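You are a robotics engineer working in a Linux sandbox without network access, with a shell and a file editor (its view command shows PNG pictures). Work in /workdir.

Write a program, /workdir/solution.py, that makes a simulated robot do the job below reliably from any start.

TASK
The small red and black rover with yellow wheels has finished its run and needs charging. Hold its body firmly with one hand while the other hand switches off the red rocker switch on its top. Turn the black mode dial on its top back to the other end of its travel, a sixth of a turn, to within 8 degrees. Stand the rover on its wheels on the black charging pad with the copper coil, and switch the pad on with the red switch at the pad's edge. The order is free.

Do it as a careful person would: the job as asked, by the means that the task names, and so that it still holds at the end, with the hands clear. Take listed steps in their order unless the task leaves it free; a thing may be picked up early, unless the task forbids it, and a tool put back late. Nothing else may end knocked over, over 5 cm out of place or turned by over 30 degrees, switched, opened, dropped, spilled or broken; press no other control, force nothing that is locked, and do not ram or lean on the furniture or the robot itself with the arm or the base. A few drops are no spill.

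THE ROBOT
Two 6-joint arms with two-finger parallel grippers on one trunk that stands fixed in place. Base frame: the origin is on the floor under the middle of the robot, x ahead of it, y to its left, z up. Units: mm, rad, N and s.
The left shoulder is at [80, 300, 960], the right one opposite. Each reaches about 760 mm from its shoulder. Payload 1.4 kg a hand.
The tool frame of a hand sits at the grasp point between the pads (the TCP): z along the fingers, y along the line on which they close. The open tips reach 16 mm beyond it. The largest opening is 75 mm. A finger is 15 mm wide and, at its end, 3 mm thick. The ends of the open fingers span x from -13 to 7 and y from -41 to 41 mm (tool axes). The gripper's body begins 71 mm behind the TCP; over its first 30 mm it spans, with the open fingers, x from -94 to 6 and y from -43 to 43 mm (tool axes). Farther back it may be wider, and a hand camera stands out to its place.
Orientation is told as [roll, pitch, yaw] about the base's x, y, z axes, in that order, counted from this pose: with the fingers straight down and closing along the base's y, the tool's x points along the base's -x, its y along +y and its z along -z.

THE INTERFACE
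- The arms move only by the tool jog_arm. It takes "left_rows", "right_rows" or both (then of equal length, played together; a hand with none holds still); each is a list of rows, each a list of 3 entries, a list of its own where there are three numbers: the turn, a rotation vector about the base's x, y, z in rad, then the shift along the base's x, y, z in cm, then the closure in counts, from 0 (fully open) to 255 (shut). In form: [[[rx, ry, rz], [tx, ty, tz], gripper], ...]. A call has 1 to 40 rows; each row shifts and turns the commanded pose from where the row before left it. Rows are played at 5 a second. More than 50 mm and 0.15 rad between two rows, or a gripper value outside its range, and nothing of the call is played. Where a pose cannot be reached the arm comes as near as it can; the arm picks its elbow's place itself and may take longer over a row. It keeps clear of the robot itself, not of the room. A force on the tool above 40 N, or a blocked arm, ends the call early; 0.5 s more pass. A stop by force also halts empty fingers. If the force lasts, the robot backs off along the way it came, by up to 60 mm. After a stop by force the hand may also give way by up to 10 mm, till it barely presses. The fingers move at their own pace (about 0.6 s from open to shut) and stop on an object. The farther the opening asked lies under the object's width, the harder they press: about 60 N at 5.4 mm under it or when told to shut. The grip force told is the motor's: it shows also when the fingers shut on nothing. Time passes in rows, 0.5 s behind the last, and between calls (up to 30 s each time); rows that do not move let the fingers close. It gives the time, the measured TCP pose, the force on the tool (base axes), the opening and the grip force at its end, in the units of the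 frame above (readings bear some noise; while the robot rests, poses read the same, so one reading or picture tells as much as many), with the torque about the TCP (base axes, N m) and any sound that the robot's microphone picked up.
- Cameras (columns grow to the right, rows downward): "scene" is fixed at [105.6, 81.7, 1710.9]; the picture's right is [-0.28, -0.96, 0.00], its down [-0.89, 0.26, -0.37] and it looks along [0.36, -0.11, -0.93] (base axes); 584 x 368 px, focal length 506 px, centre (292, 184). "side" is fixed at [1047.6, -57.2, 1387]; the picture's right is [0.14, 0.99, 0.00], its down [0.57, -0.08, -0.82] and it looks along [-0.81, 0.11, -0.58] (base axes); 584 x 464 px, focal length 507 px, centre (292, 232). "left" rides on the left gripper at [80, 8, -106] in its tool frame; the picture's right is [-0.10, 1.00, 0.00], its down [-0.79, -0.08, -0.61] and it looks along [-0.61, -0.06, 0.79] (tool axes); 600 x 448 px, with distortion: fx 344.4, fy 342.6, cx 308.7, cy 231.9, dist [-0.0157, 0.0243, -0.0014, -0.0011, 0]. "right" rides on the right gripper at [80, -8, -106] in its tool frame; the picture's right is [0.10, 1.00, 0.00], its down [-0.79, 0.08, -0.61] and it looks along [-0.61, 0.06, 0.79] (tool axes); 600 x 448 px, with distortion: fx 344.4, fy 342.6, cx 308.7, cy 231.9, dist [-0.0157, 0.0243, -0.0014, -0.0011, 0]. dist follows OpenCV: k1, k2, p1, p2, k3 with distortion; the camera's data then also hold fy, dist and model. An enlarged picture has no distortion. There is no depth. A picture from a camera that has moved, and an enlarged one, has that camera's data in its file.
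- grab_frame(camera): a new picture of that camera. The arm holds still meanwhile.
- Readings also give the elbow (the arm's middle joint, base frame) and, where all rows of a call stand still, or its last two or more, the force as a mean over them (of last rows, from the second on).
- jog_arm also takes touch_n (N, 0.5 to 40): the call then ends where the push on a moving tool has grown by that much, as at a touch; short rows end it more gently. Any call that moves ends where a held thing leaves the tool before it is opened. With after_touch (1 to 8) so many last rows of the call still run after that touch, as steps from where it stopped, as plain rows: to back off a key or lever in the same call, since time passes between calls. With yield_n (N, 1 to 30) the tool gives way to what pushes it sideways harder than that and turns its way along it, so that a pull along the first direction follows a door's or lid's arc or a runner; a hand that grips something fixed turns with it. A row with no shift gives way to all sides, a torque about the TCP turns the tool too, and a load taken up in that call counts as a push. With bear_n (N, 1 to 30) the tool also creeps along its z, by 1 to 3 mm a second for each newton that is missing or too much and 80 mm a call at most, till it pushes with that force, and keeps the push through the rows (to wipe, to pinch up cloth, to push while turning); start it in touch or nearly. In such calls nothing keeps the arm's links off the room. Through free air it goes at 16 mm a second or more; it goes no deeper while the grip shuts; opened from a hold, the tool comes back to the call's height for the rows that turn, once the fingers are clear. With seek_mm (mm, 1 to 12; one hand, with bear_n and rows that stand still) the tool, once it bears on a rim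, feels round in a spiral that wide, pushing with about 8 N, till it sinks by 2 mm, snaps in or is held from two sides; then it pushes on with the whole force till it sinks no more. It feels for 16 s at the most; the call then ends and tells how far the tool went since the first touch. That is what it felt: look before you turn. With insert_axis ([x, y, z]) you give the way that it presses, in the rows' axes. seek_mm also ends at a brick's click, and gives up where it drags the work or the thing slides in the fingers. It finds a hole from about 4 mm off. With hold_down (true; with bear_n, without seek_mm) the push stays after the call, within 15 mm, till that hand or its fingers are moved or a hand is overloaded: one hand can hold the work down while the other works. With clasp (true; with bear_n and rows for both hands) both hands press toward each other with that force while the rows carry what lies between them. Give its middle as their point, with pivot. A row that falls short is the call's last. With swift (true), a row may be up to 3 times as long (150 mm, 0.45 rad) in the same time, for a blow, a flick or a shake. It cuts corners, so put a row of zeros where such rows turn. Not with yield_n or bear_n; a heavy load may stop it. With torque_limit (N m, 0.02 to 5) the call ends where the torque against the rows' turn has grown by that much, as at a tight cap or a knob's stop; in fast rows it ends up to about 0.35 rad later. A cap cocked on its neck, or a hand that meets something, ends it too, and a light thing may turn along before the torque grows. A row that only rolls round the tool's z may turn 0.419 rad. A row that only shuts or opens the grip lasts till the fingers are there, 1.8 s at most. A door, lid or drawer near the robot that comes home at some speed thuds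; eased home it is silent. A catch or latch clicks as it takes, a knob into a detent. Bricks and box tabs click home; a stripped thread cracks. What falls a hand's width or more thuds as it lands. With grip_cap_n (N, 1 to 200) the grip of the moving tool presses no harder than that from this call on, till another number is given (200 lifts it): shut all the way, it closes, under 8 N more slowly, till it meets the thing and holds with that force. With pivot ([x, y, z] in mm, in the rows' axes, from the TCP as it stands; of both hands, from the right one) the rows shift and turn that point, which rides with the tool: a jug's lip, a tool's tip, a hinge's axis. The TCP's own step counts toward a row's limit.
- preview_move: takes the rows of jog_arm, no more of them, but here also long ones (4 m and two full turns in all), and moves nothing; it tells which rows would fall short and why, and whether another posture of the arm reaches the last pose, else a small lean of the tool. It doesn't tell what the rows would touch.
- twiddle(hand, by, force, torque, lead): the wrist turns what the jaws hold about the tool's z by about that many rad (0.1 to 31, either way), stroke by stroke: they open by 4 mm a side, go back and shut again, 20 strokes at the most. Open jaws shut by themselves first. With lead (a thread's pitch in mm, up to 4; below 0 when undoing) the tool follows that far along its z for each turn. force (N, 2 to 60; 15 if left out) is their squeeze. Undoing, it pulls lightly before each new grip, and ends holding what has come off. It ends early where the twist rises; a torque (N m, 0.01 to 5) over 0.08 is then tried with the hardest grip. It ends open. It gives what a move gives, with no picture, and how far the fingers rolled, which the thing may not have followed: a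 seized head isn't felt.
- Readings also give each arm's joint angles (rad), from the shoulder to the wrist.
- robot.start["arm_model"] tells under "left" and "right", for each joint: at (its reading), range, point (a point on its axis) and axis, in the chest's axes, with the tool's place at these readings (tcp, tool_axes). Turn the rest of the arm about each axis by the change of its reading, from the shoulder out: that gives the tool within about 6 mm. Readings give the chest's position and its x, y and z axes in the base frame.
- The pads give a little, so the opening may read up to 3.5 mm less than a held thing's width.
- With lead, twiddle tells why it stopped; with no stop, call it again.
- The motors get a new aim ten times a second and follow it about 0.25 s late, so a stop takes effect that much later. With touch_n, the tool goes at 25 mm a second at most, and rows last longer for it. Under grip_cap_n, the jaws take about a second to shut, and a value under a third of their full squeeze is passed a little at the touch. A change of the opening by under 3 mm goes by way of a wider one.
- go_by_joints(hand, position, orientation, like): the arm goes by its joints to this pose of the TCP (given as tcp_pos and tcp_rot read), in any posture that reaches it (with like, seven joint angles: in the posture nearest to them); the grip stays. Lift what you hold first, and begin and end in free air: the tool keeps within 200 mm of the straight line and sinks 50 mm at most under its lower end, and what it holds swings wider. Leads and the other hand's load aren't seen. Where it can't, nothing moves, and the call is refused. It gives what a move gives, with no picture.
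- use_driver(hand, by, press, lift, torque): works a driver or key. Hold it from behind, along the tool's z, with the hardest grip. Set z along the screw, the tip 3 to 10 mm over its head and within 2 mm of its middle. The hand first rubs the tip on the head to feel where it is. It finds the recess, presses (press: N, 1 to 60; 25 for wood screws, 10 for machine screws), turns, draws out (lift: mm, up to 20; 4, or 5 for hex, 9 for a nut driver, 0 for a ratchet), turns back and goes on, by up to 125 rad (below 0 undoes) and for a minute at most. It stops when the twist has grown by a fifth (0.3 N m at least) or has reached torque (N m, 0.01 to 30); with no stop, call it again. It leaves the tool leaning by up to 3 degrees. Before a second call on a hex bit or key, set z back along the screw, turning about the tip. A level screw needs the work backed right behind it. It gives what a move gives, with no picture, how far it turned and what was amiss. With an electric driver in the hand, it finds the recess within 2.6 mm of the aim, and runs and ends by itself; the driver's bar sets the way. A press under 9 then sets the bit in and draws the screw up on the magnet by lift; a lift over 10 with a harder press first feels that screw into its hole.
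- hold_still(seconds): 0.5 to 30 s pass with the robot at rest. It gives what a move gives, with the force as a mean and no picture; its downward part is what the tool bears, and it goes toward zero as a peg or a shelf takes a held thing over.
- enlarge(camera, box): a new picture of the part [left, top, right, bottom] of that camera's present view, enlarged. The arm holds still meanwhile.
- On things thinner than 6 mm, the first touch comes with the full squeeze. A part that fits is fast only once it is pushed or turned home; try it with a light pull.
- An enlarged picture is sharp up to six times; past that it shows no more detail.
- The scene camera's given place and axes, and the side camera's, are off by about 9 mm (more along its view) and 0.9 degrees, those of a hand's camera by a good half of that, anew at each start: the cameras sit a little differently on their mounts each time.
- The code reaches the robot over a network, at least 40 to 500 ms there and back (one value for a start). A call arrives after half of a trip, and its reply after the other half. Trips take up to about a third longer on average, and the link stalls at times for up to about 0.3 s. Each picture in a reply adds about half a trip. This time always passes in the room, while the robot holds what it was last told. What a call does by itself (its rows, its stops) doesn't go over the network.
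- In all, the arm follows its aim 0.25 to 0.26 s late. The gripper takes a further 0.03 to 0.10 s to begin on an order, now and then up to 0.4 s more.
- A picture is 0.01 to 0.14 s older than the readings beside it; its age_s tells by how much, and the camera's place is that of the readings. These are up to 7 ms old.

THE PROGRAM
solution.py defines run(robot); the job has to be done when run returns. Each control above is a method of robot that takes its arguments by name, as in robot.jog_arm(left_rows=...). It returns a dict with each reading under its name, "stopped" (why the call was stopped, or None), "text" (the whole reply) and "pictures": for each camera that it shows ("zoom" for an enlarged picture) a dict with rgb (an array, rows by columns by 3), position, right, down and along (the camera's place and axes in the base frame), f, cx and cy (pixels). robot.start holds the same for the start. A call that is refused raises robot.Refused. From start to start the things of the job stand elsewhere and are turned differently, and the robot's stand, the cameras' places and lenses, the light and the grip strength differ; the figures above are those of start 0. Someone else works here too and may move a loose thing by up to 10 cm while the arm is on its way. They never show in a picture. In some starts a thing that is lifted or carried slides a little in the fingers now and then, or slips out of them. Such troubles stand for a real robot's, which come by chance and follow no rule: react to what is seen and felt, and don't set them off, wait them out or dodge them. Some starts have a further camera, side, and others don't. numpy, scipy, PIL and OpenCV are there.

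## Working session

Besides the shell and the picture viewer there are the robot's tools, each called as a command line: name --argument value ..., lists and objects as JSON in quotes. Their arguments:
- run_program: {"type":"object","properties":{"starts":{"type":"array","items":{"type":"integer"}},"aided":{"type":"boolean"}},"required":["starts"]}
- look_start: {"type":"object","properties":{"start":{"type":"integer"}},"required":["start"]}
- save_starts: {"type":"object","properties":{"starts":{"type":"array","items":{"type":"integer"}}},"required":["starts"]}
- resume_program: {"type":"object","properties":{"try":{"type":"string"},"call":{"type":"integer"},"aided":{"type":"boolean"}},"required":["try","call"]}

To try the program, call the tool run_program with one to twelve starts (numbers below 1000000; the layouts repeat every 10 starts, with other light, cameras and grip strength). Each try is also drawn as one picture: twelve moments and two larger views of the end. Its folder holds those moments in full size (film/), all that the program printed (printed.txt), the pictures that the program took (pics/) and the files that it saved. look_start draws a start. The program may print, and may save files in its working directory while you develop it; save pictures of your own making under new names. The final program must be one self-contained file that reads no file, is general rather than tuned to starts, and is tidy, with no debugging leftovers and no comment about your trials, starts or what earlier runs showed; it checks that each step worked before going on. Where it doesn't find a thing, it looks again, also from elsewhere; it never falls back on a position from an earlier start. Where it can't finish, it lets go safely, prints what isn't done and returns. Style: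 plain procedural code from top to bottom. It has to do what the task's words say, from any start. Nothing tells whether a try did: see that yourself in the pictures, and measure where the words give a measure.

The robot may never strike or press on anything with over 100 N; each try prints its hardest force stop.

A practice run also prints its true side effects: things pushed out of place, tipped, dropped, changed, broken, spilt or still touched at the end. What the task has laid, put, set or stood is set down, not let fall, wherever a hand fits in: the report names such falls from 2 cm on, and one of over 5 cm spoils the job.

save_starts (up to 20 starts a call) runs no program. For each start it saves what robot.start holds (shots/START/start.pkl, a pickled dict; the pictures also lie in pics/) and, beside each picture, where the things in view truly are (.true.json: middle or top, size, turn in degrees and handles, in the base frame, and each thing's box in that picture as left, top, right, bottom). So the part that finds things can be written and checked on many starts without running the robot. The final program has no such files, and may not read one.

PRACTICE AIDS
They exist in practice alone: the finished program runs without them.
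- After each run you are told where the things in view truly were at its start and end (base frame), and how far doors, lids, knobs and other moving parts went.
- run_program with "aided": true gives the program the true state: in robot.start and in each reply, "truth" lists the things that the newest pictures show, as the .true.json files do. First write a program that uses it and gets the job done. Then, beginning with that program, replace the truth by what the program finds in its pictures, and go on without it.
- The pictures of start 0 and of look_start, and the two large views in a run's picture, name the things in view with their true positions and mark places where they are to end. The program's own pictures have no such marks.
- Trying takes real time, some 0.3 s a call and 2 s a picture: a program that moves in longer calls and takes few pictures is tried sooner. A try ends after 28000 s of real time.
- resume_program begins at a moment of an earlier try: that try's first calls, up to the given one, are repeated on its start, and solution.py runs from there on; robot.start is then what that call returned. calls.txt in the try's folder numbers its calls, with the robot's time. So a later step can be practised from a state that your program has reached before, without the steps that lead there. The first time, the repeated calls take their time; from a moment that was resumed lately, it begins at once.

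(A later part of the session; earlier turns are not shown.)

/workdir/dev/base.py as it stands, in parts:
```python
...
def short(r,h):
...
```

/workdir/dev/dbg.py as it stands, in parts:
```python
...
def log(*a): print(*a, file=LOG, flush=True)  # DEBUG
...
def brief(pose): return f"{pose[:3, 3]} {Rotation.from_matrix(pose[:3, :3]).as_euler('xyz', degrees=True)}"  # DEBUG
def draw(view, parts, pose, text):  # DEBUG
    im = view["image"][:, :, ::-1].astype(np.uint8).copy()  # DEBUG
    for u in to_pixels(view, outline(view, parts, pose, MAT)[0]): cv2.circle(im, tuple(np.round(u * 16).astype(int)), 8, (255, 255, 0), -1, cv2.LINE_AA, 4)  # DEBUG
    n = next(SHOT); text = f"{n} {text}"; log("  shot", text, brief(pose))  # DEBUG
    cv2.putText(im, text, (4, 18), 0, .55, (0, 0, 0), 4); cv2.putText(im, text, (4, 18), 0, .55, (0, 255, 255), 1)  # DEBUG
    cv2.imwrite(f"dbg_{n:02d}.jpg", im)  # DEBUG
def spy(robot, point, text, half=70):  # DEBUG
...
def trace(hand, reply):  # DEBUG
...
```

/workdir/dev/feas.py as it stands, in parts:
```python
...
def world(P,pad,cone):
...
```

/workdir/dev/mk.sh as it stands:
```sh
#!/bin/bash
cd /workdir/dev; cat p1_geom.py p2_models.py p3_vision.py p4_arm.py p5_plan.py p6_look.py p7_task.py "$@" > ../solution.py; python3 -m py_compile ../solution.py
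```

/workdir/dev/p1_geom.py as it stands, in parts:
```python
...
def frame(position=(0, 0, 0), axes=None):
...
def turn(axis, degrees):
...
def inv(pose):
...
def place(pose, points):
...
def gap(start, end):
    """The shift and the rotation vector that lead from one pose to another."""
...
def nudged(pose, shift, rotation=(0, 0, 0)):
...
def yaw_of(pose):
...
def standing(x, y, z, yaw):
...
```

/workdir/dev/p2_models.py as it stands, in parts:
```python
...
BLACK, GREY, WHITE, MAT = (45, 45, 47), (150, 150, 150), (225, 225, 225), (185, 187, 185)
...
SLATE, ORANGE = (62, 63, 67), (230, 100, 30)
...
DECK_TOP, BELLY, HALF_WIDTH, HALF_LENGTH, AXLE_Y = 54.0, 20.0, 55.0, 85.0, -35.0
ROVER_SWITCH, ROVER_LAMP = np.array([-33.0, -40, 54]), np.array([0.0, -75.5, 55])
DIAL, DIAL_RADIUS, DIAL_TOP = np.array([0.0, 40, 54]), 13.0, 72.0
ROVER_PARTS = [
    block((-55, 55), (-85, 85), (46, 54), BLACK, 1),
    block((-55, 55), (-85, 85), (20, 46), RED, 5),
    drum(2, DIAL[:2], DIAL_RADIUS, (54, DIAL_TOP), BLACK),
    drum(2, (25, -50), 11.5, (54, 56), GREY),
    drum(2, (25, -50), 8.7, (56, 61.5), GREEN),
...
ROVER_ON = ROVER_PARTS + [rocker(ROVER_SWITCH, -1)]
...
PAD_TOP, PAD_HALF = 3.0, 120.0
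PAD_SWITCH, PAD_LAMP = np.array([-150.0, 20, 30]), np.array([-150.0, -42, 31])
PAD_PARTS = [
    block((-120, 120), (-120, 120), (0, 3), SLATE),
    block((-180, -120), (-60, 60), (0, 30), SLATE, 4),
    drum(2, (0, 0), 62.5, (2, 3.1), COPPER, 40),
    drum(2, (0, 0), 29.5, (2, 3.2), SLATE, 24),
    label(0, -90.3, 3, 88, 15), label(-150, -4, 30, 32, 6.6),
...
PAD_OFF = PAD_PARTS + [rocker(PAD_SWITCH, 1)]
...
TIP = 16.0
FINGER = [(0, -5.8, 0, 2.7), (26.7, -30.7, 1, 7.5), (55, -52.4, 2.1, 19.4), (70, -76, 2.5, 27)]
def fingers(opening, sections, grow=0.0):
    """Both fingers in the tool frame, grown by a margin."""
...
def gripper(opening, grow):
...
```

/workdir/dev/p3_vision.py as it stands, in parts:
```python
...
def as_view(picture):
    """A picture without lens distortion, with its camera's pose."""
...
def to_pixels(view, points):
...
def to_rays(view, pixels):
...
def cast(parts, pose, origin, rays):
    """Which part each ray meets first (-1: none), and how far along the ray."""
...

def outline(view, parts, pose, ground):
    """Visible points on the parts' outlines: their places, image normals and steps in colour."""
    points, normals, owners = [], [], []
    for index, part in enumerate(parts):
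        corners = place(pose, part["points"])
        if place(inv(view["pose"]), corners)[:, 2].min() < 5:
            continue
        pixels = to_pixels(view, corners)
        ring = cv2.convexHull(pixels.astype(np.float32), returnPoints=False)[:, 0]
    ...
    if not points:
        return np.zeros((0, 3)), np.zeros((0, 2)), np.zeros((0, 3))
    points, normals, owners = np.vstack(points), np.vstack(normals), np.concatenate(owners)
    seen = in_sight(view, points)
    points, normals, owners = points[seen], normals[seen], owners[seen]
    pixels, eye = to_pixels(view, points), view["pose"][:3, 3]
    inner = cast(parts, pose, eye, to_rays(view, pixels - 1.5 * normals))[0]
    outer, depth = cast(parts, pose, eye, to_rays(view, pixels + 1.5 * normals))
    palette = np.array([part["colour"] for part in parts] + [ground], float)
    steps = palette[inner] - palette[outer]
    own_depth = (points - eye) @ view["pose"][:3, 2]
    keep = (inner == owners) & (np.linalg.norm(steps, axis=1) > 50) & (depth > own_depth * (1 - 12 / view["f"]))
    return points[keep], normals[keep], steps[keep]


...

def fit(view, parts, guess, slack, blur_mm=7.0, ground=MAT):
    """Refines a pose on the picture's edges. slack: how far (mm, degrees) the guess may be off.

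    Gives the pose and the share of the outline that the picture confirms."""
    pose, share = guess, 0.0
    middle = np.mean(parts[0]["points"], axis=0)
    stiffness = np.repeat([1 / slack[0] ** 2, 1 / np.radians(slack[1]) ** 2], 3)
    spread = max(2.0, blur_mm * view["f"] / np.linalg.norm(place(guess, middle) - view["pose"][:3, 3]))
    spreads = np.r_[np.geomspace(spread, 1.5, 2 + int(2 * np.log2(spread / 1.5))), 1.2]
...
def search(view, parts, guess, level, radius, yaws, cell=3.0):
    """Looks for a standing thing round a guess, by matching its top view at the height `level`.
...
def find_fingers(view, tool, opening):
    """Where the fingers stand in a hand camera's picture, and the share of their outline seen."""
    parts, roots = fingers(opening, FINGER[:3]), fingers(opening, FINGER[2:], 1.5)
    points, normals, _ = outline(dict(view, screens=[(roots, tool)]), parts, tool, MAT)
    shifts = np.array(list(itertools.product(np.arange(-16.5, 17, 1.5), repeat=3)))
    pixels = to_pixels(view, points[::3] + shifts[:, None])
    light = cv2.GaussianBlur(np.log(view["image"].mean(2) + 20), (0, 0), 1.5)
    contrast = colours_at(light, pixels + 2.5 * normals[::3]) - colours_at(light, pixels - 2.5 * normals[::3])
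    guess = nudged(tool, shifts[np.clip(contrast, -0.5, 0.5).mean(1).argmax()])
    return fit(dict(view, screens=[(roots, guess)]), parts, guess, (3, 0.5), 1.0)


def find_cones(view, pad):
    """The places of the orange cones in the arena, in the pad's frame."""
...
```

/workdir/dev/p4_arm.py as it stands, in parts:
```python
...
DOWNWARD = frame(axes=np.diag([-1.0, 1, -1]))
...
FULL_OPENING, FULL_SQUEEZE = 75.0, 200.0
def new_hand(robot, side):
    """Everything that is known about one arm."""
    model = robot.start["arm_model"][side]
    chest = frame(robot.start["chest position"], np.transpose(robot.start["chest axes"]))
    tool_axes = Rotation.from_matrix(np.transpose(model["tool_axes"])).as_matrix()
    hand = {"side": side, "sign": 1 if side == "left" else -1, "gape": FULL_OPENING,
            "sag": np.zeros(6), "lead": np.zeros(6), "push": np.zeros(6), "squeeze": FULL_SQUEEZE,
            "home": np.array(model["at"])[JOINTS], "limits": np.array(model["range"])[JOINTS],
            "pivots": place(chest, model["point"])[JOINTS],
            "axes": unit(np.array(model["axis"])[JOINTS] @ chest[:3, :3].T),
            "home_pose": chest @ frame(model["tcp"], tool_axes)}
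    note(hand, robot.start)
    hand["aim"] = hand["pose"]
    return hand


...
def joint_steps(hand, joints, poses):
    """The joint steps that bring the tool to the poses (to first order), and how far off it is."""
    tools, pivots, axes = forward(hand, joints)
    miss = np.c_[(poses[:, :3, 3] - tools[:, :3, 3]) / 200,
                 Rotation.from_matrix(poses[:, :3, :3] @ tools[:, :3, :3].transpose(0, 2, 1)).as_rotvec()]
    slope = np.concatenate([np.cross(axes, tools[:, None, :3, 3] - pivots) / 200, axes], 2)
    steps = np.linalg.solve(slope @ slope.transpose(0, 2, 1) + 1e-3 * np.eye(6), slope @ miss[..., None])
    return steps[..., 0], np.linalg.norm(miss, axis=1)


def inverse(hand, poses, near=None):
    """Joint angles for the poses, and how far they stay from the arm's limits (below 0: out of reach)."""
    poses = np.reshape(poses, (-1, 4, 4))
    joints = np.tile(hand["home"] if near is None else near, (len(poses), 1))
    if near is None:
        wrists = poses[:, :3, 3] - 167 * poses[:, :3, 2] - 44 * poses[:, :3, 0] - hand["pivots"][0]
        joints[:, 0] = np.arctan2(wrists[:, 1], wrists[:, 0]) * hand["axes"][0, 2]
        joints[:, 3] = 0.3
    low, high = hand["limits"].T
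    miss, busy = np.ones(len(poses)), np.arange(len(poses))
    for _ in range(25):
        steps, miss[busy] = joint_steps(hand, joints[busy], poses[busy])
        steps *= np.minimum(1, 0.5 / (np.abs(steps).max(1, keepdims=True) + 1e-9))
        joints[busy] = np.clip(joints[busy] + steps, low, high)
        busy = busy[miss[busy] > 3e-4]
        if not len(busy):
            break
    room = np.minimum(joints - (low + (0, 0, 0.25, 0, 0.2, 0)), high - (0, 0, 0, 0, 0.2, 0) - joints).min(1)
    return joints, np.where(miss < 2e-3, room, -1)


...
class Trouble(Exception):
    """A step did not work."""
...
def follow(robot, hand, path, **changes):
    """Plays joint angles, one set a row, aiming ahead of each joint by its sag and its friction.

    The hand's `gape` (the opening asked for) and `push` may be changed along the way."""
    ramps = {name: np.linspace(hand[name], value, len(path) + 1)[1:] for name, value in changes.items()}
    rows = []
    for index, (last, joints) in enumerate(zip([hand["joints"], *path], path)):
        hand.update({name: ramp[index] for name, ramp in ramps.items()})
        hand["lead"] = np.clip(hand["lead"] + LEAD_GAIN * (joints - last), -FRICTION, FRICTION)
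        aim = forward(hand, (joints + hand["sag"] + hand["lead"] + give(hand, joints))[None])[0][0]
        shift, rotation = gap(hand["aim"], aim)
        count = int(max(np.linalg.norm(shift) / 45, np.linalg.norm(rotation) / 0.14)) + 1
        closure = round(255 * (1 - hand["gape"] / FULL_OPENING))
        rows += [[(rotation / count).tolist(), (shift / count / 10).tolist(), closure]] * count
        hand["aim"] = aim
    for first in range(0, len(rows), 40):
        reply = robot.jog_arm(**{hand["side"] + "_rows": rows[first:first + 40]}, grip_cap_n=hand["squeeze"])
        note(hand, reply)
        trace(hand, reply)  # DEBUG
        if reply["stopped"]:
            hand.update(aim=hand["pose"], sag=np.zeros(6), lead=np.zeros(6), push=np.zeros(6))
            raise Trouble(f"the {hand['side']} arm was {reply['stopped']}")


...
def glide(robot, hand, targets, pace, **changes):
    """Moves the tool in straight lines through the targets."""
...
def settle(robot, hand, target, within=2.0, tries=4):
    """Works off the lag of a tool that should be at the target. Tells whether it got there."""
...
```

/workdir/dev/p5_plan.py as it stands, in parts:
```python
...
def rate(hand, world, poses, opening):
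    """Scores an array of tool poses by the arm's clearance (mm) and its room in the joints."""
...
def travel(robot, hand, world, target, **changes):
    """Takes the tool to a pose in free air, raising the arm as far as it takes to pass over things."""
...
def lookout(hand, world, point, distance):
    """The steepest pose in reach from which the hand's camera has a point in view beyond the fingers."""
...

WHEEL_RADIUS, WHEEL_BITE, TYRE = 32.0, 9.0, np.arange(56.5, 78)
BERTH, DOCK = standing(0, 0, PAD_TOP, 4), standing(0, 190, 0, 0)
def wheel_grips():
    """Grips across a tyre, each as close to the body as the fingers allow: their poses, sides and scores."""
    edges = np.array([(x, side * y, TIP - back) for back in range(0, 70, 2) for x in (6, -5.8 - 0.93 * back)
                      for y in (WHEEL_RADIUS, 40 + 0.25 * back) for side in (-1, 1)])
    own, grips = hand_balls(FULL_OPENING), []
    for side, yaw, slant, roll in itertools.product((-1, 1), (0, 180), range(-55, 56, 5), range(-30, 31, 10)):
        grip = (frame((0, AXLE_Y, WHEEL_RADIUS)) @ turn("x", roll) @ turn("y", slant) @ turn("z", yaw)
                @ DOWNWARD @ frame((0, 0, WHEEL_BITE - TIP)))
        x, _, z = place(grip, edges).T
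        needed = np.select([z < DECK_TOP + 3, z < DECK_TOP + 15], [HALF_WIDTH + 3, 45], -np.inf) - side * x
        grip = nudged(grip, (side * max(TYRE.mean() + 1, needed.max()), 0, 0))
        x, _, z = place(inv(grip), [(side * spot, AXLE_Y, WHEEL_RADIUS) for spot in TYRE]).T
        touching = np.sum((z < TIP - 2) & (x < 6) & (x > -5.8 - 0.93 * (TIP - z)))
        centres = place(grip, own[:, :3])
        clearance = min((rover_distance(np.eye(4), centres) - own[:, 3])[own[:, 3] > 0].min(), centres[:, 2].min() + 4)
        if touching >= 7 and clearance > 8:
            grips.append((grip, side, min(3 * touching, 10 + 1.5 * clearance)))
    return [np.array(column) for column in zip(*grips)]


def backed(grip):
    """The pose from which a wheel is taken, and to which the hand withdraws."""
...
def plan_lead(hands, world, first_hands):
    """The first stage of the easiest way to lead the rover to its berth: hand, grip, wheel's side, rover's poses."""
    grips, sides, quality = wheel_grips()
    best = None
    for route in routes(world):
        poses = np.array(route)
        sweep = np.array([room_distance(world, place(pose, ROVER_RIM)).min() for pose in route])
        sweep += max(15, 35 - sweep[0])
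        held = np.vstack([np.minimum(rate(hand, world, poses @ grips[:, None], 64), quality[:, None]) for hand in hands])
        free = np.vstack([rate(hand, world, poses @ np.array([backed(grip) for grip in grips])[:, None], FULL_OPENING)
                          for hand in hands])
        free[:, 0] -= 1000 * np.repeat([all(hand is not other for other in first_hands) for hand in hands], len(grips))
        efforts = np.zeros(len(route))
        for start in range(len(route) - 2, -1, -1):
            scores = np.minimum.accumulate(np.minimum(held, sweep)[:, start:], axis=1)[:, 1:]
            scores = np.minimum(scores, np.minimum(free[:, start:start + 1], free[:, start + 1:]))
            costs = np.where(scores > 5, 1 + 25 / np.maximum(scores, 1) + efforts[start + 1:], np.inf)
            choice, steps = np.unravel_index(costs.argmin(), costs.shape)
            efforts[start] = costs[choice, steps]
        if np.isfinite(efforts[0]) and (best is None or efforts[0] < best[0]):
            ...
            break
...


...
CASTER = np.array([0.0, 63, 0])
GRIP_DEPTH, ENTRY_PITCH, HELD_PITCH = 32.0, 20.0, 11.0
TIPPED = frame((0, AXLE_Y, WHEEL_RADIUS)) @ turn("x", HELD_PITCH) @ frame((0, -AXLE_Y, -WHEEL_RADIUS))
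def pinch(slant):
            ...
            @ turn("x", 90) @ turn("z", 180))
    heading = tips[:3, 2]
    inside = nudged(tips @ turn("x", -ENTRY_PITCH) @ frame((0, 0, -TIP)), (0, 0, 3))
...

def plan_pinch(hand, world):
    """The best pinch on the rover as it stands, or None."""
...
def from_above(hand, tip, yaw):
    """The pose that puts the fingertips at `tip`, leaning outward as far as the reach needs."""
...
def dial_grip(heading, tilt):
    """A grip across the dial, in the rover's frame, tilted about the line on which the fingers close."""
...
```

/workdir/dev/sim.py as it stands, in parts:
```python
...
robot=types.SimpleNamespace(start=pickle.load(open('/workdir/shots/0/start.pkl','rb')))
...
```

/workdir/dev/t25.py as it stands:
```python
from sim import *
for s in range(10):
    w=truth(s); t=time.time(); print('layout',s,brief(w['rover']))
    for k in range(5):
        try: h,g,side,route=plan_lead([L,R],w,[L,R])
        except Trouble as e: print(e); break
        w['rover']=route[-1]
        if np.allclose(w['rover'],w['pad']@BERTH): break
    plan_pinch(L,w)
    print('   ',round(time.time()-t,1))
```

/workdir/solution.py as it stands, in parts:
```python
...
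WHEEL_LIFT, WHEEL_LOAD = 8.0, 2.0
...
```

```bash
cd /workdir/dev; python3 - <<'EOF'
s=open('p4_arm.py').read()
old=s[s.index("    room = np.minimum(joints - (low"):s.index("    return joints, np.where(miss")]
s=s.replace(old,'''    room = np.minimum(joints - low - (0, 0, 0.22, 0, 0.2, 0), high - (0, 0, 0, 0, 0.2, 0) - joints)
    room = (room * (1, 1, 0.6, 1, 1, 1)).min(1)
''')
s=s.replace('''        trace(hand, reply)  # DEBUG
''','''        hand["clicked"] |= "click" in reply["text"]
        trace(hand, reply)  # DEBUG
''')
s=s.replace('''"squeeze": FULL_SQUEEZE,
''','''"squeeze": FULL_SQUEEZE,
            "clicked": False,
''')
open('p4_arm.py','w').write(s)

s=open('p3_vision.py').read()
s=s.replace('def outline(view, parts, pose, ground):','def outline(view, parts, pose):')
s=s.replace('''    palette = np.array([part["colour"] for part in parts] + [ground], float)
    steps = palette[inner] - palette[outer]
''','''    palette = np.array([part["colour"] for part in parts] + [MAT], float)
    steps = palette[inner] - palette[outer]
    if "pad" in view:
        behind = cast(PAD_PARTS[:2], view["pad"], eye, to_rays(view, pixels + 1.5 * normals))[0]
        steps[(outer < 0) & (behind >= 0)] += np.subtract(MAT, SLATE)
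''')
s=s.replace('def fit(view, parts, guess, slack, blur_mm=7.0, ground=MAT):','def fit(view, parts, guess, slack, blur_mm=7.0):')
s=s.replace('outline(view, parts, pose, ground)','outline(view, parts, pose)')
s=s.replace('parts, tool, MAT)','parts, tool)')
open('p3_vision.py','w').write(s)
s=open('dbg.py').read()
s=s.replace('outline(view, parts, pose, MAT)','outline(view, parts, pose)')
s=s.replace('''    tools, pivots, axes = forward''','''    return  # DEBUG
    tools, pivots, axes = forward''')
open('dbg.py','w').write(s)

s=open('p5_plan.py').read()
s=s.replace('[z < DECK_TOP + 3, z < DECK_TOP + 15], [HALF_WIDTH + 3, 45]','[z < DECK_TOP + 1, z < DECK_TOP + 15], [HALF_WIDTH + 2, 45]')
s=s.replace('WHEEL_RADIUS, WHEEL_BITE, TYRE = 32.0, 9.0, np.arange(56.5, 78)','WHEEL_RADIUS, WHEEL_BITE, WHEEL_LIFT, TYRE = 32.0, 9.0, 8.0, np.arange(56.5, 78)')
s=s.replace('''        held = np.vstack([np.minimum(rate(hand, world, poses @ grips[:, None], 64), quality[:, None]) for hand in hands])
''','''        lifted = poses @ frame((0, 0, WHEEL_LIFT / 2)) @ grips[:, None]
        held = np.vstack([np.minimum(rate(hand, world, lifted, 64), quality[:, None]) for hand in hands])
''')
old=s[s.index("    heading = tips[:3, 2]"):s.index("def plan_pinch")]
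s=s.replace(old,'''    heading, inside = tips[:3, 2], tips @ turn("x", -ENTRY_PITCH)
    lower_tip = place(inside, (0, -np.sign(inside[2, 1]) * FULL_OPENING / 2, 0))
    inside = nudged(inside, np.r_[tips[:2, 3], ENTRY_HEIGHT] - lower_tip) @ frame((0, 0, -TIP))
    return np.array([nudged(inside, (0, 0, 75) - 65 * heading), nudged(inside, -52 * heading), inside,
                     TIPPED @ tips @ frame((0, 0, -TIP))])


''')
s=s.replace('GRIP_DEPTH, ENTRY_PITCH, HELD_PITCH = 32.0, 20.0, 11.0','GRIP_DEPTH, ENTRY_HEIGHT, ENTRY_PITCH, HELD_PITCH = 32.0, 6.5, 20.0, 11.0')
s+='''def plan_dial(hand, world, sweep):
    """The grips on the way through a turn of the dial, as upright as the reach allows."""
    arcs = np.array([[dial_grip(middle + share * sweep, tilt) for share in np.linspace(-0.5, 0.5, 9)]
                     for tilt in range(10, 46, 5) for middle in (20, 30, 10, 40, 0)])
    scores = rate(hand, world, world["rover"] @ frame((0, 0, 15)) @ arcs, 44).min(1)
    log("  dial scores", scores.round())  # DEBUG
    return arcs[np.minimum(scores, 50).argmax()]


'''
open('p5_plan.py','w').write(s)
EOF
cat > p6_look.py <<'EOF'
# ---------------------------------------------------------------- finding the things

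WORKSPACE = standing(540, 60, 780, 0)


def picture(robot, camera):
    return as_view(robot.grab_frame(camera=camera)["pictures"][camera])


def close_up(robot, camera, view, point, radius):
    """An enlarged view of what lies within `radius` of a point."""
    size = np.array(view["image"].shape[1::-1])
    half = np.minimum(radius * view["f"] / np.linalg.norm(point - view["pose"][:3, 3]), size / 2)
    middle = np.clip(to_pixels(view, point), half, size - half)
    reply = robot.enlarge(camera=camera, box=np.r_[middle - half, middle + half].astype(int).tolist())
    return as_view(reply["pictures"]["zoom"])


def find_in_room(robot, camera, view, parts, expected, level, radius, **setting):
    """Finds a thing with a fixed camera. Gives its pose and an enlarged view of it, or None."""
    guesses = [pose for _, pose in search(view, parts, WORKSPACE, level, 450, range(0, 360, 6), 4.0)]
    for guess in guesses[:1] + expected + guesses[1:]:
        zoom = dict(close_up(robot, camera, view, place(guess, (0, 0, level)), radius), **setting)
        pose, share = fit(zoom, parts, guess, (25, 2))
        draw(zoom, parts, pose, f"{camera} {share:.2f}")  # DEBUG
        if share > 0.42:
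            return pose, zoom
    return None


def survey(robot, world):
    """Finds the pad, the rover and the cones with a fixed camera."""
    expected = {name: [world[name]] if name in world else [] for name in ("pad", "rover")}
    screens = [(ROVER_PARTS, pose) for pose in expected["rover"]]
    for camera in [name for name in ("scene", "side") if name in robot.start["pictures"]]:
        view = picture(robot, camera)
        pad = find_in_room(robot, camera, view, PAD_OFF, expected["pad"], PAD_TOP, 210, screens=screens)
        rover = pad and find_in_room(robot, camera, view, ROVER_ON, expected["rover"], DECK_TOP, 125, pad=pad[0])
        if rover:
            offset = inv(pad[0]) @ rover[0]
            world["pad"] = standing(*pad[0][:3, 3], yaw_of(pad[0]))
            world["rover"] = world["pad"] @ standing(*offset[:2, 3], 0, yaw_of(offset))
            world["cones"] = find_cones(view, pad[0])
            log("survey pad", brief(world["pad"]), "rover", brief(offset), world["cones"])  # DEBUG
            return
    raise Trouble("the rover or the pad is not in sight")


def park(robot, hand, world):
    """Opens the hand and takes it up and aside, out of the fixed cameras' view."""
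    target = standing(300, 560 * hand["sign"], 960, 45 * hand["sign"]) @ DOWNWARD
    if np.linalg.norm(gap(hand["pose"], target)[0]) < 30:
        return
    if "rover" in world:
        travel(robot, hand, world, target, gape=FULL_OPENING)
    else:
        glide(robot, hand, [nudged(hand["pose"], (0, 0, max(0, 960 - hand["pose"][2, 3]))), target], 30)


def calibrate(robot, hand):
    """Finds where the hand's camera sits by the fingers that it sees against two backgrounds."""
    view = picture(robot, hand["side"])
    view["image"] = np.maximum(view["image"], as_view(robot.start["pictures"][hand["side"]])["image"])
    tool, share = find_fingers(view, hand["pose"], hand["opening"])
    hand["eye"] = inv(tool) @ view["pose"]
    draw(view, fingers(75, FINGER[:3]), tool, f"fingers {share:.2f}")  # DEBUG


def shifted(world, name, pose):
    """The world moved as a whole, so that the named thing comes to a pose."""
    move = pose @ inv(world[name])
    return dict(world, pad=move @ world["pad"], rover=move @ world["rover"])


def hand_view(robot, hand, world, name):
    """A view of the rover or the pad from a hand, placed in the frame of that hand's readings."""
    view = dict(picture(robot, hand["side"]), pose=hand["pose"] @ hand["eye"])
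    view["screens"] = [(gripper(hand["opening"], 3), hand["pose"])]
    if name == "pad":
        view["screens"].append((ROVER_PARTS, world["rover"]))
    else:
        view["pad"] = world["pad"]
    if "holder" in world:
        view["screens"].append((gripper(DECK_TOP - BELLY, 4), world["rover"] @ world["holder"]))
    return view


def look(robot, hand, world, name):
    """Finds the rover or the pad with a hand's camera. Gives the world in the frame of that hand's readings."""
    view, guess = hand_view(robot, hand, world, name), world[name]
    parts, level = (PAD_OFF, 20) if name == "pad" else (ROVER_ON, DECK_TOP)
    starts = [guess] + [pose for _, pose in search(view, parts, guess, level, 130, range(-32, 33, 4))]
    fits = [fit(view, parts, start, (20, 6), 10) for start in starts]
    pose, share = max(fits, key=lambda item: item[1])
    draw(view, parts, pose, f"look {share:.2f} " + " ".join(f"{s:.2f}" for _, s in fits))  # DEBUG
    log("  off", *[np.round(v, 1) for v in (gap(guess, pose)[0], np.degrees(gap(guess, pose)[1]))])  # DEBUG
    shift, rotation = gap(guess, pose)
    if share < 0.33 or np.linalg.norm(shift[:2]) > 45 or np.linalg.norm(rotation) > 0.25:
        raise Trouble(f"the {name} is not where it was seen before")
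    return shifted(world, name, pose)


def look_again(robot, hand, world, name):
    """Refines the place of the rover or the pad from near by."""
    view, parts = hand_view(robot, hand, world, name), PAD_OFF if name == "pad" else ROVER_ON
    pose, share = fit(view, parts, world[name], (8, 2), 6)
    draw(view, parts, pose, f"again {share:.2f}")  # DEBUG
    log("  off", *[np.round(v, 1) for v in (gap(world[name], pose)[0], np.degrees(gap(world[name], pose)[1]))])  # DEBUG
    if share < 0.28:
        raise Trouble(f"the {name} is not where it was seen before")
    return shifted(world, name, pose)


def look_over(robot, hand, world, name, point):
    """Takes a hand to where its camera sees a point of the rover or the pad from above, and looks."""
    travel(robot, hand, world, lookout(hand, world, place(world[name], point), 270))
    return look(robot, hand, world, name)


EOF
cat > p7_task.py <<'EOF'
# ---------------------------------------------------------------- the steps of the job

DECK = (0, 0, DECK_TOP)
NO_PUSH = np.zeros(6)


def upward(newtons):
    return np.array([0, 0, newtons, 0, 0, 0.0])


def set_gape(robot, hand, gape, rows=4):
    """Changes the opening where the hand stands."""
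    hand["gape"] = gape
    follow(robot, hand, [hand["joints"]] * rows)


def go(robot, hand, targets, pace, within=2.0, **changes):
    glide(robot, hand, targets, pace, **changes)
    return settle(robot, hand, targets[-1], within)


def haul(robot, hand, targets):
    """Moves a hand that drags the rover, aiming beyond the last target by as much as it falls short."""
    glide(robot, hand, targets, 8)
    beyond = np.zeros(3)
    for _ in range(3):
        miss = gap(hand["pose"], targets[-1])[0]
        log("    haul", miss, np.degrees(gap(hand["pose"], targets[-1])[1]))  # DEBUG
        if np.linalg.norm(miss) < 4:
            break
        beyond = np.clip(beyond + miss, -25, 25)
        glide(robot, hand, [nudged(targets[-1], beyond)], 4)


def lead_rover(robot, hands, world):
    """Takes a wheel and rolls the rover toward the middle of the pad, as far as that grip allows."""
    hand = min(hands, key=lambda each: np.linalg.norm(each["pivots"][0] - world["rover"][:3, 3]))
    local = look_over(robot, hand, world, "rover", DECK)
    chosen, grip, side, route = plan_lead(hands, local, hands)
    if chosen is not hand:
        park(robot, hand, world)
        local = look_over(robot, chosen, world, "rover", DECK)
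        hand, grip, side, route = plan_lead(hands, local, [chosen])
    route = [inv(local["rover"]) @ pose for pose in route]
    travel(robot, hand, local, local["rover"] @ backed(grip))
    seen = look_again(robot, hand, local, "rover")["rover"]
    level = standing(*seen[:3, 3], yaw_of(seen))
    try:
        go(robot, hand, [seen @ grip @ frame((0, 0, -34))], 8, 2.5)
        go(robot, hand, [seen @ grip], 6, 2.5)
        set_gape(robot, hand, 2 * WHEEL_RADIUS - 8)
        if not 2 * WHEEL_RADIUS - 6 < hand["opening"] < 2 * WHEEL_RADIUS + 3:
            raise Trouble("the fingers missed the wheel")
        held = inv(level) @ hand["pose"]
        lifted = [level @ pose @ frame((0, 0, WHEEL_LIFT)) @ held for pose in route]
        glide(robot, hand, lifted[:1], 3, push=upward(1.5))
        for first in range(1, len(route), 5):
            haul(robot, hand, lifted[first:first + 5])
            world["rover"] = world["rover"] @ inv(route[first - 1]) @ route[first:first + 5][-1]
            if hand["opening"] < 2 * WHEEL_RADIUS - 6:
                raise Trouble("the wheel slipped from the fingers")
        spy(robot, (level @ route[-1])[:3, 3], "led", 90)  # DEBUG
        glide(robot, hand, [nudged(hand["pose"], (0, 0, -WHEEL_LIFT - 2))], 3, push=NO_PUSH)
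    finally:
        set_gape(robot, hand, FULL_OPENING)
        glide(robot, hand, [hand["pose"] @ frame((0, 0, -30)), backed(hand["pose"])], 8, push=NO_PUSH)


def on_pad(world):
    offset = inv(world["pad"] @ BERTH) @ world["rover"]
    return np.linalg.norm(offset[:2, 3]) < 12 and abs(yaw_of(offset)) < 10


def press(robot, hand, local, name, spot):
    """Presses a spot of the rover or the pad with the shut fingertips, harder and harder till it clicks."""
    over = lambda height: from_above(hand, place(local[name], spot) + (0, 0, height), yaw_of(local[name]))
    go(robot, hand, [over(40)], 15, 4, gape=0)
    local = look_again(robot, hand, local, name)
    try:
        go(robot, hand, [over(8)], 8, 1.5)
        spy(robot, place(local[name], spot), "over", 45)  # DEBUG
        hand["clicked"] = False
        for newtons in (2, 5, 8, 12, 16):
            glide(robot, hand, [over(-2)], 3, push=upward(-newtons))
            log("    press", newtons, gap(over(0), hand["pose"])[0])  # DEBUG
            if hand["clicked"]:
                break
        spy(robot, place(local[name], spot), "pressed", 45)  # DEBUG
    finally:
        glide(robot, hand, [nudged(hand["pose"], (0, 0, 10))], 3, push=NO_PUSH)
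        glide(robot, hand, [over(45)], 10)
    return local


def turn_dial(robot, hand, local, sweep):
    """Takes the dial in a light grip and turns it by `sweep` degrees, anticlockwise from above."""
    arc = plan_dial(hand, local, sweep)
    go(robot, hand, [local["rover"] @ frame((0, 0, 45)) @ arc[0]], 12, 4, gape=44)
    rover = look_again(robot, hand, local, "rover")["rover"]
    try:
        go(robot, hand, [rover @ frame((0, 0, 20)) @ arc[0]], 8)
        go(robot, hand, [rover @ arc[0]], 5, 1.5)
        spy(robot, place(rover, DIAL), "round dial", 45)  # DEBUG
        hand["squeeze"] = 10
        set_gape(robot, hand, 2 * DIAL_RADIUS - 8, 7)
        if abs(hand["opening"] - 2 * DIAL_RADIUS) > 4:
            raise Trouble("the fingers missed the dial")
        glide(robot, hand, list(rover @ arc[1:]), 14)
        log("    turned", *[np.round(v, 1) for v in (gap(hand["pose"], rover @ arc[-1])[0], np.degrees(gap(hand["pose"], rover @ arc[-1])[1]))])  # DEBUG
        spy(robot, place(rover, DIAL), "turned", 45)  # DEBUG
    finally:
        hand["squeeze"] = FULL_SQUEEZE
        set_gape(robot, hand, 44)
        glide(robot, hand, [nudged(hand["pose"], 40 * rover[:3, 2])], 8)


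def hold_and_set(robot, hands, world):
    """Holds the rover's body with the left hand while the right one works its switch and its dial."""
    left, right = hands
    poses = plan_pinch(left, world)
    travel(robot, left, world, world["rover"] @ poses[0])
    local = look(robot, left, world, "rover")
    poses = plan_pinch(left, local)
    above, behind, inside, holding = local["rover"] @ poses
    try:
        go(robot, left, [nudged(behind, (0, 0, 25))], 10, 3)
        look_again(robot, left, local, "rover")  # DEBUG
        go(robot, left, [behind], 6)
        go(robot, left, [inside], 6)
        spy(robot, place(local["rover"], CASTER), "inside", 70)  # DEBUG
        glide(robot, left, [holding], 4, gape=DECK_TOP - BELLY + 2, push=upward(1.5))
        set_gape(robot, left, DECK_TOP - BELLY - 9)
        log("    holding", *[np.round(v, 1) for v in (gap(left["pose"], holding)[0], np.degrees(gap(left["pose"], holding)[1]))])  # DEBUG
        spy(robot, place(local["rover"], CASTER), "holding", 70)  # DEBUG
        if abs(left["opening"] - (DECK_TOP - BELLY)) > 5 or left["grip force"] < 20:
            raise Trouble("the fingers missed the rover's body")
        held = dict(world, rover=world["rover"] @ TIPPED, holder=inv(TIPPED) @ poses[3])
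        local = look_over(robot, right, held, "rover", DECK)
        local = press(robot, right, local, "rover", ROVER_SWITCH + (0, -9, 10))
        local = look_over(robot, right, local, "rover", DECK)
        turn_dial(robot, right, local, 66)
        local = look_over(robot, right, local, "rover", DECK)
        park(robot, right, held)
    finally:
        set_gape(robot, left, DECK_TOP - BELLY + 3, 2)
        glide(robot, left, [inside], 4, gape=FULL_OPENING, push=NO_PUSH)
        glide(robot, left, [behind, above], 8)


def switch_pad_on(robot, hand, world):
    local = look_over(robot, hand, world, "pad", PAD_SWITCH)
    local = press(robot, hand, local, "pad", PAD_SWITCH + (0, 9, 10))
    look_over(robot, hand, local, "pad", PAD_SWITCH)


EOF
cat > e6.py <<'EOF'
def run(robot):
    hands=[new_hand(robot,s) for s in('left','right')]; world={}
    for h in hands: park(robot,h,world); calibrate(robot,h)
    todo=['hold','pad']
    for k in range(8):
        try:
            for h in hands: park(robot,h,world)
            survey(robot,world)
            if not todo: break
            if not on_pad(world) and len(todo)==2: lead_rover(robot,hands,world)
            elif todo.pop(0)=='hold': hold_and_set(robot,hands,world)
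            else: switch_pad_on(robot,hands[1],world)
        except Trouble as e: print(e); log('TROUBLE',e)
    print(k)
EOF
./mk.sh dbg.py e6.py; python3 t25.py
```

```text
layout 0 [473.4 120.6 780. ] [-0.  0. 30.]
  plan right -1 [ 82.1 -35.  -38.8] [ -0. -15.   0.] 17/17 score 27 effort 1.9
  pinch scores [36. 48. 61. 74. 68. 63. 57. 52. 48. 44. 39.]
    1.0
layout 1 [534.3 286.2 780. ] [-0.  0.  8.]
  plan left -1 [ 82.1 -35.  -38.8] [ -0. -15.   0.] 10/20 score 27 effort 3.9
  plan right -1 [ 82.1 -35.  -38.8] [ -0. -15.   0.] 11/11 score 27 effort 1.9
  pinch scores [36. 48. 61. 74. 68. 63. 57. 52. 48. 44. 39.]
    1.8
layout 2 [513.9 195.2 780. ] [-0.  0. 12.]
  plan right -1 [ 83.9 -36.1 -38.5] [-10. -20.   0.] 17/17 score 9 effort 3.6
  pinch scores [-260. -260.    7.   49.   65.   63.   57.   52.   48.   44.   39.]
    1.0
layout 3 [587.8  49.3 780. ] [-0.  0.  2.]
  plan right -1 [ 79.6 -35.  -38.6] [ -0. -20.   0.] 15/15 score 20 effort 2.2
  pinch scores [-260.   25.   54.   73.   68.   63.   57.   52.   48.   44.   39.]
    0.9
layout 4 [508.8  79.  780. ] [ -0.   0. -20.]
  plan left -1 [ 80.4 -32.9 -37.7] [ 20. -30.  -0.] 2/15 score 8 effort 6.0
  plan right -1 [ 82.1 -35.  -38.8] [ -0. -15.   0.] 13/13 score 27 effort 1.9
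  pinch scores [-260. -260. -260. -260.   24.   51.   56.   52.   48.   44.   39.]
    3.5
layout 5 [599.7 175.2 780. ] [-0.  0. 38.]
  plan left -1 [ 83.9 -33.9 -38.5] [ 10. -20.   0.] 18/19 score 19 effort 4.1
  plan right 1 [-70.9 -35.  -38.3] [ -0. -25.   0.] 1/1 score 33 effort 1.8
  pinch scores [36. 48. 61. 74. 68. 63. 57. 52. 48. 44. 39.]
    1.3
layout 6 [686.6 116.3 780. ] [-0.  0. -6.]
  plan left -1 [ 80.8 -33.9 -38.2] [ 10. -25.   0.] 5/19 score 33 effort 4.1
  plan right -1 [ 83.9 -36.1 -38.5] [-10. -20.   0.] 14/14 score 19 effort 2.3
  pinch scores [55. 68. 81. 75. 68. 63. 57. 52. 48. 44. 39.]
    1.9
layout 7 [543.6 226.  780. ] [ -0.   0. -18.]
  plan left -1 [ 82.1 -35.  -38.8] [ -0. -15.   0.] 8/20 score 27 effort 3.9
  plan right -1 [ 82.1 -35.  -38.8] [ -0. -15.   0.] 12/12 score 27 effort 1.9
  pinch scores [55. 68. 81. 75. 68. 63. 57. 52. 48. 44. 39.]
    1.9
layout 8 [538.2  54.3 780. ] [-0.  0. -2.]
  plan right -1 [ 82.1 -35.  -38.8] [ -0. -15.   0.] 13/13 score 27 effort 1.9
  pinch scores [-260. -260. -260. -260.   24.   51.   56.   52.   48.   44.   39.]
    0.8
layout 9 [541.3 145.8 780. ] [-0.  0. 44.]
  plan right -1 [ 78.3 -35.  -38.3] [ -0. -25.   0.] 20/20 score 9 effort 3.8
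  pinch scores [55. 68. 81. 75. 68. 63. 57. 52. 48. 44. 39.]
    1.1
```

run_program --starts '[3]'

```text
start 3: the program ran to its end; ended at 249 s after 137 calls; force stops 0; side effects: none; picture: runs/016_start3/film.png
truly, at the start (base frame, mm): rover middle [588.0, 44.0, 807.0], turned 2.0 degrees; rover power switch middle [556.0, 9.0, 836.0], turned to 12.0 degrees (shut -12.0, open 12.0); rover mode dial middle [586.0, 90.0, 844.0], turned to 60.0 degrees (shut 0.0, open 60.0); charging pad plate top [530.0, -200.0, 783.0], turned 0.0 degrees; charging pad power switch middle [380.0, -181.0, 812.0], turned to -12.0 degrees (shut -12.0, open 12.0); marker cone middle [510.0, 292.0, 824.0], turned 51.0 degrees; rover right wheel middle [521.0, 13.0, 812.0], turned to 0.0 degrees (shut 0.0, open 360.0); rover go button middle [615.0, 1.0, 838.0], slid to -0.0 (shut 0.0, open 3.0); rover left wheel middle [657.0, 17.0, 812.0], turned to 0.0 degrees (shut 0.0, open 360.0)
truly, at the end (base frame, mm): rover middle [531.0, -209.0, 810.0], turned 4.0 degrees; rover power switch middle [501.0, -246.0, 839.0], turned to -12.0 degrees (shut -12.0, open 12.0); rover mode dial middle [528.0, -164.0, 847.0], turned to 0.0 degrees (shut 0.0, open 60.0); charging pad plate top [530.0, -200.0, 783.0], turned 0.0 degrees; charging pad power switch middle [380.0, -179.0, 812.0], turned to 12.0 degrees (shut -12.0, open 12.0); rover right wheel middle [466.0, -243.0, 815.0], turned to 1.0 degrees (shut 0.0, open 360.0); marker cone middle [510.0, 292.0, 824.0], turned 51.0 degrees; rover go button middle [559.0, -252.0, 841.0], slid to -0.0 (shut 0.0, open 3.0)
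truly, parts that move: rover power switch turns from -12 (shut) to 12 (open) degrees: 12 at the start, -12 to 12 on the way, -12 at the end; rover mode dial turns from 0 (shut) to 60 (open) degrees: 60 at the start, -0 to 60 on the way, 0 at the end; charging pad power switch turns from -12 (shut) to 12 (open) degrees: -12 at the start, -12 to 12 on the way, 12 at the end; rover right wheel turns from 0 (shut) to 360 (open) degrees: 0 at the start, -0.7 to 6 on the way, 1 at the end; rover go button slides from 0 (shut) to 3 (open) mm: -0 at the start, -0 to -0 on the way, -0 at the end; rover left wheel turns from 0 (shut) to 360 (open) degrees: 0 at the start, -0.3 to 299.9 on the way, 289.5 at the end
4
```

```bash
cd /workdir/runs/016_start3; grep -n "pinch scores" log.txt | head -1; awk '/pinch scores/{f=1} f' log.txt | cut -c1-140 | grep -v settle | head -130; ls dbg_* | wc -l
```

```text
98:  pinch scores [-260. -260. -260.   22.   50.   57.   58.   54.   48.   41.   33.]
  pinch scores [-260. -260. -260.   22.   50.   57.   58.   54.   48.   41.   33.]
  travel left (0.1, 0.1) 4 29 [0.42, 1.02, 1.14, -0.07, 0.75, 1.17]
    l [558.8 -85.5 914.4] lag [-2.  -0.6 -2. ] F [-8.5  3.9  1.9] w 75.0 0.0 
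  shot 15 look 0.75 0.75 0.53 0.75 0.52 [ 548.  -215.5  767.7] [ 1.6 -2.9  4.1]
  off [  2.9 -11.7 -27.2] [ 1.8 -2.8  0.9]
  pinch scores [-260. -260. -260.   -0.   40.   60.   59.   54.   48.   41.   33.]
    l [ 556.3 -107.6  837.3] lag [ 0.1 -3.2 -2.5] F [-3.4  2.6  1.6] w 75.0 0.0 
    l [ 559.7 -113.1  843.4] lag [ 1.8 -2.  11.2] F [ 1.2 -0.8 -1.7] w 75.0 0.1 
  shot 16 again 0.49 [ 543.4 -219.7  770.7] [ 2.2 -2.9  4.2]
  off [-4.6 -4.2  3. ] [0.6 0.  0.1]
    l [ 559.8 -113.2  821.1] lag [-1.3  1.3 -6.8] F [-2.5  0.5  2.3] w 75.0 0.0 
    l [ 559.4 -111.2  819.5] lag [-2.4  2.2 -7.7] F [-3.5  1.2  1.8] w 75.0 0.1 
    l [ 577.6 -158.9  820.5] lag [-3.7 -2.2 -9.4] F [-7.9  4.4  3.1] w 75.0 0.0 
    l [ 577.3 -158.9  821.6] lag [-3.6 -3.9 -4.8] F [ 8.3 -3.7 -2.3] w 74.9 0.1 
    l [ 577.5 -159.5  820.8] lag [ -6.4  -3.3 -12.3] F [ 4.3 -1.1  0.5] w 74.9 0.1 
    l [ 576.7 -160.1  820.3] lag [ -8.3  -2.9 -14.1] F [-6.6  5.3  2.8] w 74.9 0.1 
    l [ 576.8 -160.2  820.3] lag [ -9.1  -2.3 -15.3] F [-5.   5.2  1.9] w 74.9 0.0 
  shot 17 inside [0. 0. 0.] [0. 0. 0.]
    l [ 569.6 -154.2  828.3] lag [ 2.1 -0.2 17.5] F [-2.4 -0.2  0. ] w 35.9 0.4 
    l [ 568.9 -156.7  830.4] lag [ 1.4 -2.2 16.1] F [-3.1  1.4  0.5] w 34.2 55.3 
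    holding [ 2.   7.  -2.7] [-0.  -0.9  0. ]
  shot 18 holding [0. 0. 0.] [0. 0. 0.]
  travel right (0, 0) 15 23 [0.19, 0.6, 1.05, 1.31, 1.57, 0.0]
    r [ 472.7 -222.   973.9] lag [ 0.9  1.3 -2.9] F [2.5 0.4 1.2] w 75.0 0.1 
  shot 19 look 0.89 0.89 0.89 0.89 0.89 [ 542.5 -200.7  791.9] [ 8.  -2.8  3. ]
  off [ -2.3  -2.3 -10.2] [-2.9 -3.  -0.3]
    r [ 509.9 -260.8  903.2] lag [ 1.2 -1.4 -2.8] F [-12.8  -1.3  -2.3] w 0.1 41.2 
  shot 20 again 0.76 [ 539.9 -205.1  789.9] [ 7.5 -3.3  2.5]
  off [-2.6 -4.4 -2. ] [-0.5 -0.5 -0.5]
    r [ 504.4 -264.4  866.9] lag [ 0.7 -1.5 -2.6] F [3.1 0.6 1.4] w 0.1 40.8 
    r [ 505.9 -263.9  867.2] lag [ 0.2 -0.4  5.5] F [7.2 1.2 1.1] w 0.1 40.7 
    r [ 504.3 -263.7  867.6] lag [-0.1 -0.   6.8] F [9.5 1.  0.8] w 0.1 41.4 
  shot 21 over [0. 0. 0.] [0. 0. 0.]
    r [ 503.5 -263.4  857.5] lag [-1.6 -0.5  0.4] F [4.7 0.6 1.9] w 0.1 41.2 heard: click
    press 2 [-0.5  0.3 -3.4]
  shot 22 pressed [0. 0. 0.] [0. 0. 0.]
    r [ 501.5 -263.8  866.7] lag [2.9 0.5 8.8] F [-1.8 -0.4 -1.9] w 0.1 40.5 
    r [ 500.4 -263.7  905.3] lag [3.7 0.5 8.6] F [-1.   0.6 -2.4] w 0.1 40.7 
  travel right (0, 0) 0 7 [0.18, 0.55, 1.18, 1.24, 1.57, 0.0]
    r [ 461.7 -227.   959.5] lag [-3.1  2.2  6.2] F [5.3 0.8 1.6] w 0.1 41.0 
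  shot 23 look 0.79 0.79 0.78 0.79 0.79 [ 541.8 -200.7  793.6] [ 8.9 -3.2  3.4]
  off [1.9 4.4 3.7] [1.5 0.2 1. ]
  dial scores [ 95.  90.  96.  83.  96. 107.  99. 109.  94. 110.  95.  86.  97.  81.  97.  83.  74.  83.  68.  83.  70.  62.  70.  56.  70. 
  32.]
    r [ 535.6 -181.8  917.5] lag [-2.5  4.1 -2.8] F [-11.6  -2.6  -2.8] w 44.1 0.0 
  shot 24 again 0.73 [ 540.  -199.3  788.1] [ 8.9 -3.1  3.2]
  off [-1.9  1.4 -5.6] [-0.1  0.1 -0.3]
    r [ 531.  -178.3  886.1] lag [1.3 4.1 7.5] F [-0.5 -0.6 -0.3] w 44.1 0.1 
    r [ 530.4 -174.   886.3] lag [1.7 3.2 1.1] F [-2.5 -1.4 -0.4] w 44.1 0.0 
    r [ 534.3 -174.4  891.3] lag [-0.   2.2 -2.5] F [-13.1  -2.9  -3. ] w 44.1 0.2 
    r [ 534.7 -172.8  889.4] lag [-1.7  0.8  1.2] F [9.7 0.9 1.4] w 44.1 0.0 
    r [ 529.7 -175.6  882.9] lag [1.1 1.8 8.9] F [4.4 0.1 0.5] w 44.1 0.0 
    r [ 530.7 -171.   867.7] lag [-0.8  2.4 -6.5] F [ 0.2 -0.7  2. ] w 44.1 0.1 
    r [ 531.  -172.2  867.1] lag [ 1.7  2.2 -5.6] F [-13.2  -3.2   0.5] w 43.9 0.0 
    r [ 531.4 -171.3  867.5] lag [ 3.6  2.2 -5.2] F [-3.3 -0.1  0.8] w 43.9 0.1 
    r [ 533.8 -171.   868.5] lag [4.7 1.5 2.1] F [5.4 0.2 1.5] w 43.9 0.2 
  shot 25 round dial [0. 0. 0.] [0. 0. 0.]
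    r [ 538.  -172.2  868.6] lag [1.  3.1 2.4] F [7.4 1.4 0.6] w 24.9 16.7 
    r [ 534.3 -165.7  869.2] lag [ 1.8 -1.7  1.4] F [-4.1 -0.2  0.8] w 24.9 12.1 heard: click
    turned [-0.7 -6.5 -1.3] [-1.4 -0.2  1.4]
  shot 26 turned [0. 0. 0.] [0. 0. 0.]
    r [ 535.2 -163.3  871. ] lag [1.4 2.4 0.9] F [-5.  -1.2 -1.5] w 44.0 0.0 
    r [ 536.1 -166.3  909.2] lag [ 2.2 -0.9  6.8] F [ 5.9  1.9 -0.4] w 44.0 0.2 
  travel right (0, 0) 0 8 [0.19, 0.57, 1.14, 1.26, 1.57, 0.0]
    r [ 470.3 -220.7  961.4] lag [-2.9 -2.7  5.3] F [5.8 2.  1.4] w 44.0 0.1 
  shot 27 look 0.83 0.83 0.83 0.83 0.21 [ 542.1 -203.1  793.2] [ 8.9 -2.9  2.8]
  off [ 0.3 -2.4 -0.4] [-0.   0.2 -0.7]
  travel right (0, 0) 8 23 [-0.82, 0.5, 1.28, 1.36, 1.57, -0.04]
    r [ 301.4 -562.8  957.5] lag [ 0.2 -0.4  4.5] F [ 2.1 -1.1  1.1] w 75.1 0.2 
    l [ 568.4 -157.5  831. ] lag [ 1.1 -3.9 17.7] F [-0.5  0.4 -2.5] w 37.2 0.0 
    l [ 572.9 -162.8  819.8] lag [ -3.    0.  -14.1] F [-5.1  4.1  3.7] w 74.6 0.0 
    l [ 549.  -102.6  887.4] lag [-2.   0.8  7.6] F [ 4.8 -3.9 -2.9] w 74.7 0.1 
  travel left (0.1, 0.2) 4 33 [-0.82, 0.5, 1.28, 1.36, 1.57, -0.04]
    l [293.6 554.3 958.9] lag [ 0.9  1.2 -2.9] F [ 0.5 -1.2  0.5] w 74.7 0.0 
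  shot 28 scene 0.93 [ 544.5 -197.8  794.8] [ 0.1 -0.7 -0.4]
  shot 29 scene 0.91 [ 544.3 -200.3  802.9] [ 0.5 -0.8  3.4]
survey pad [ 544.5 -197.8  794.8] [ 0.   0.  -0.4] rover [-0.1 -2.5  8.1] [ 0.4 -0.   3.8] [array([-21.1, 491.6])]
  travel right (0, 0) 3 26 [0.35, 0.28, 1.6, 1.25, 1.57, 0.0]
    r [ 347.5 -190.8  952.7] lag [-0.3 -0.   2.7] F [6.  1.8 1.2] w 75.1 0.1 
  shot 30 look 0.69 0.69 0.69 0.69 0.47 [ 538.7 -194.   787.7] [ 0.7 -3.1 -0.9]
  off [-5.8  3.8 -7.2] [ 0.7 -3.1 -0.5]
    r [ 391.9 -161.8  872.1] lag [ 2.2  0.8 -1.5] F [-8.  -1.6 -1.1] w 0.0 43.8 
    r [ 391.1 -161.3  873.2] lag [-1.6 -0.2  4.9] F [3.4 0.9 0.2] w 0.0 44.0 
    r [ 387.  -162.8  875.4] lag [-1.1 -0.9  5.3] F [ 4.6  0.8 -0.2] w 0.0 44.0 
  shot 31 again 0.69 [ 536.9 -196.2  783.6] [ 0.4 -2.1 -0.7]
  off [-1.9 -2.2 -4.1] [-0.3  1.   0.2]
    r [ 384.4 -164.5  842. ] lag [-0.6 -2.3 -4. ] F [-0.1  0.4  2. ] w 0.0 44.7 
    r [ 386.1 -166.1  841.3] lag [-0.5 -1.3 -2.5] F [4.2 1.8 0.5] w 0.0 44.5 
  shot 32 over [0. 0. 0.] [0. 0. 0.]
    r [ 386.2 -165.7  830.4] lag [-2.3 -2.2 -6.4] F [ 0.2 -1.1  3.1] w 0.0 44.7 heard: click
    press 2 [ 0.3 -0.1 -3.8]
  shot 33 pressed [0. 0. 0.] [0. 0. 0.]
    r [ 385.2 -166.4  839.3] lag [3.9 0.7 7.7] F [-0.1  0.4 -1.8] w 0.0 44.8 
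    r [ 385.8 -167.   880.9] lag [2.2 1.3 5. ] F [ 5.2  2.6 -1.4] w 0.0 45.3 
  travel right (0.1, 0) 4 7 [0.37, 0.26, 1.7, 1.18, 1.57, 0.0]
    r [ 334.3 -195.4  937.6] lag [-1.4  0.9  3.5] F [3.5 0.7 0.3] w 0.0 44.8 
  shot 34 look 0.65 0.64 0.65 0.20 0.14 [ 551.2 -196.   782.6] [ 0.8 -0.2 -1.4]
  off [14.3  0.3 -1. ] [ 0.4  1.9 -0.7]
  travel right (0.1, 0) 4 28 [-0.82, 0.5, 1.28, 1.36, 1.57, -0.04]
    r [ 299.8 -558.6  957.7] lag [-0.4 -2.2  0.5] F [-2.6  5.  -2.1] w 74.9 0.0 
  shot 35 scene 0.93 [ 544.6 -197.8  794.5] [-0.1 -0.7 -0.5]
  shot 36 scene 0.90 [ 544.3 -200.3  802.9] [ 0.5 -0.8  3.4]
survey pad [ 544.6 -197.8  794.5] [ 0.   0.  -0.5] rover [-0.2 -2.6  8.4] [ 0.6 -0.1  3.9] [array([-21. , 491.8])]
37
```

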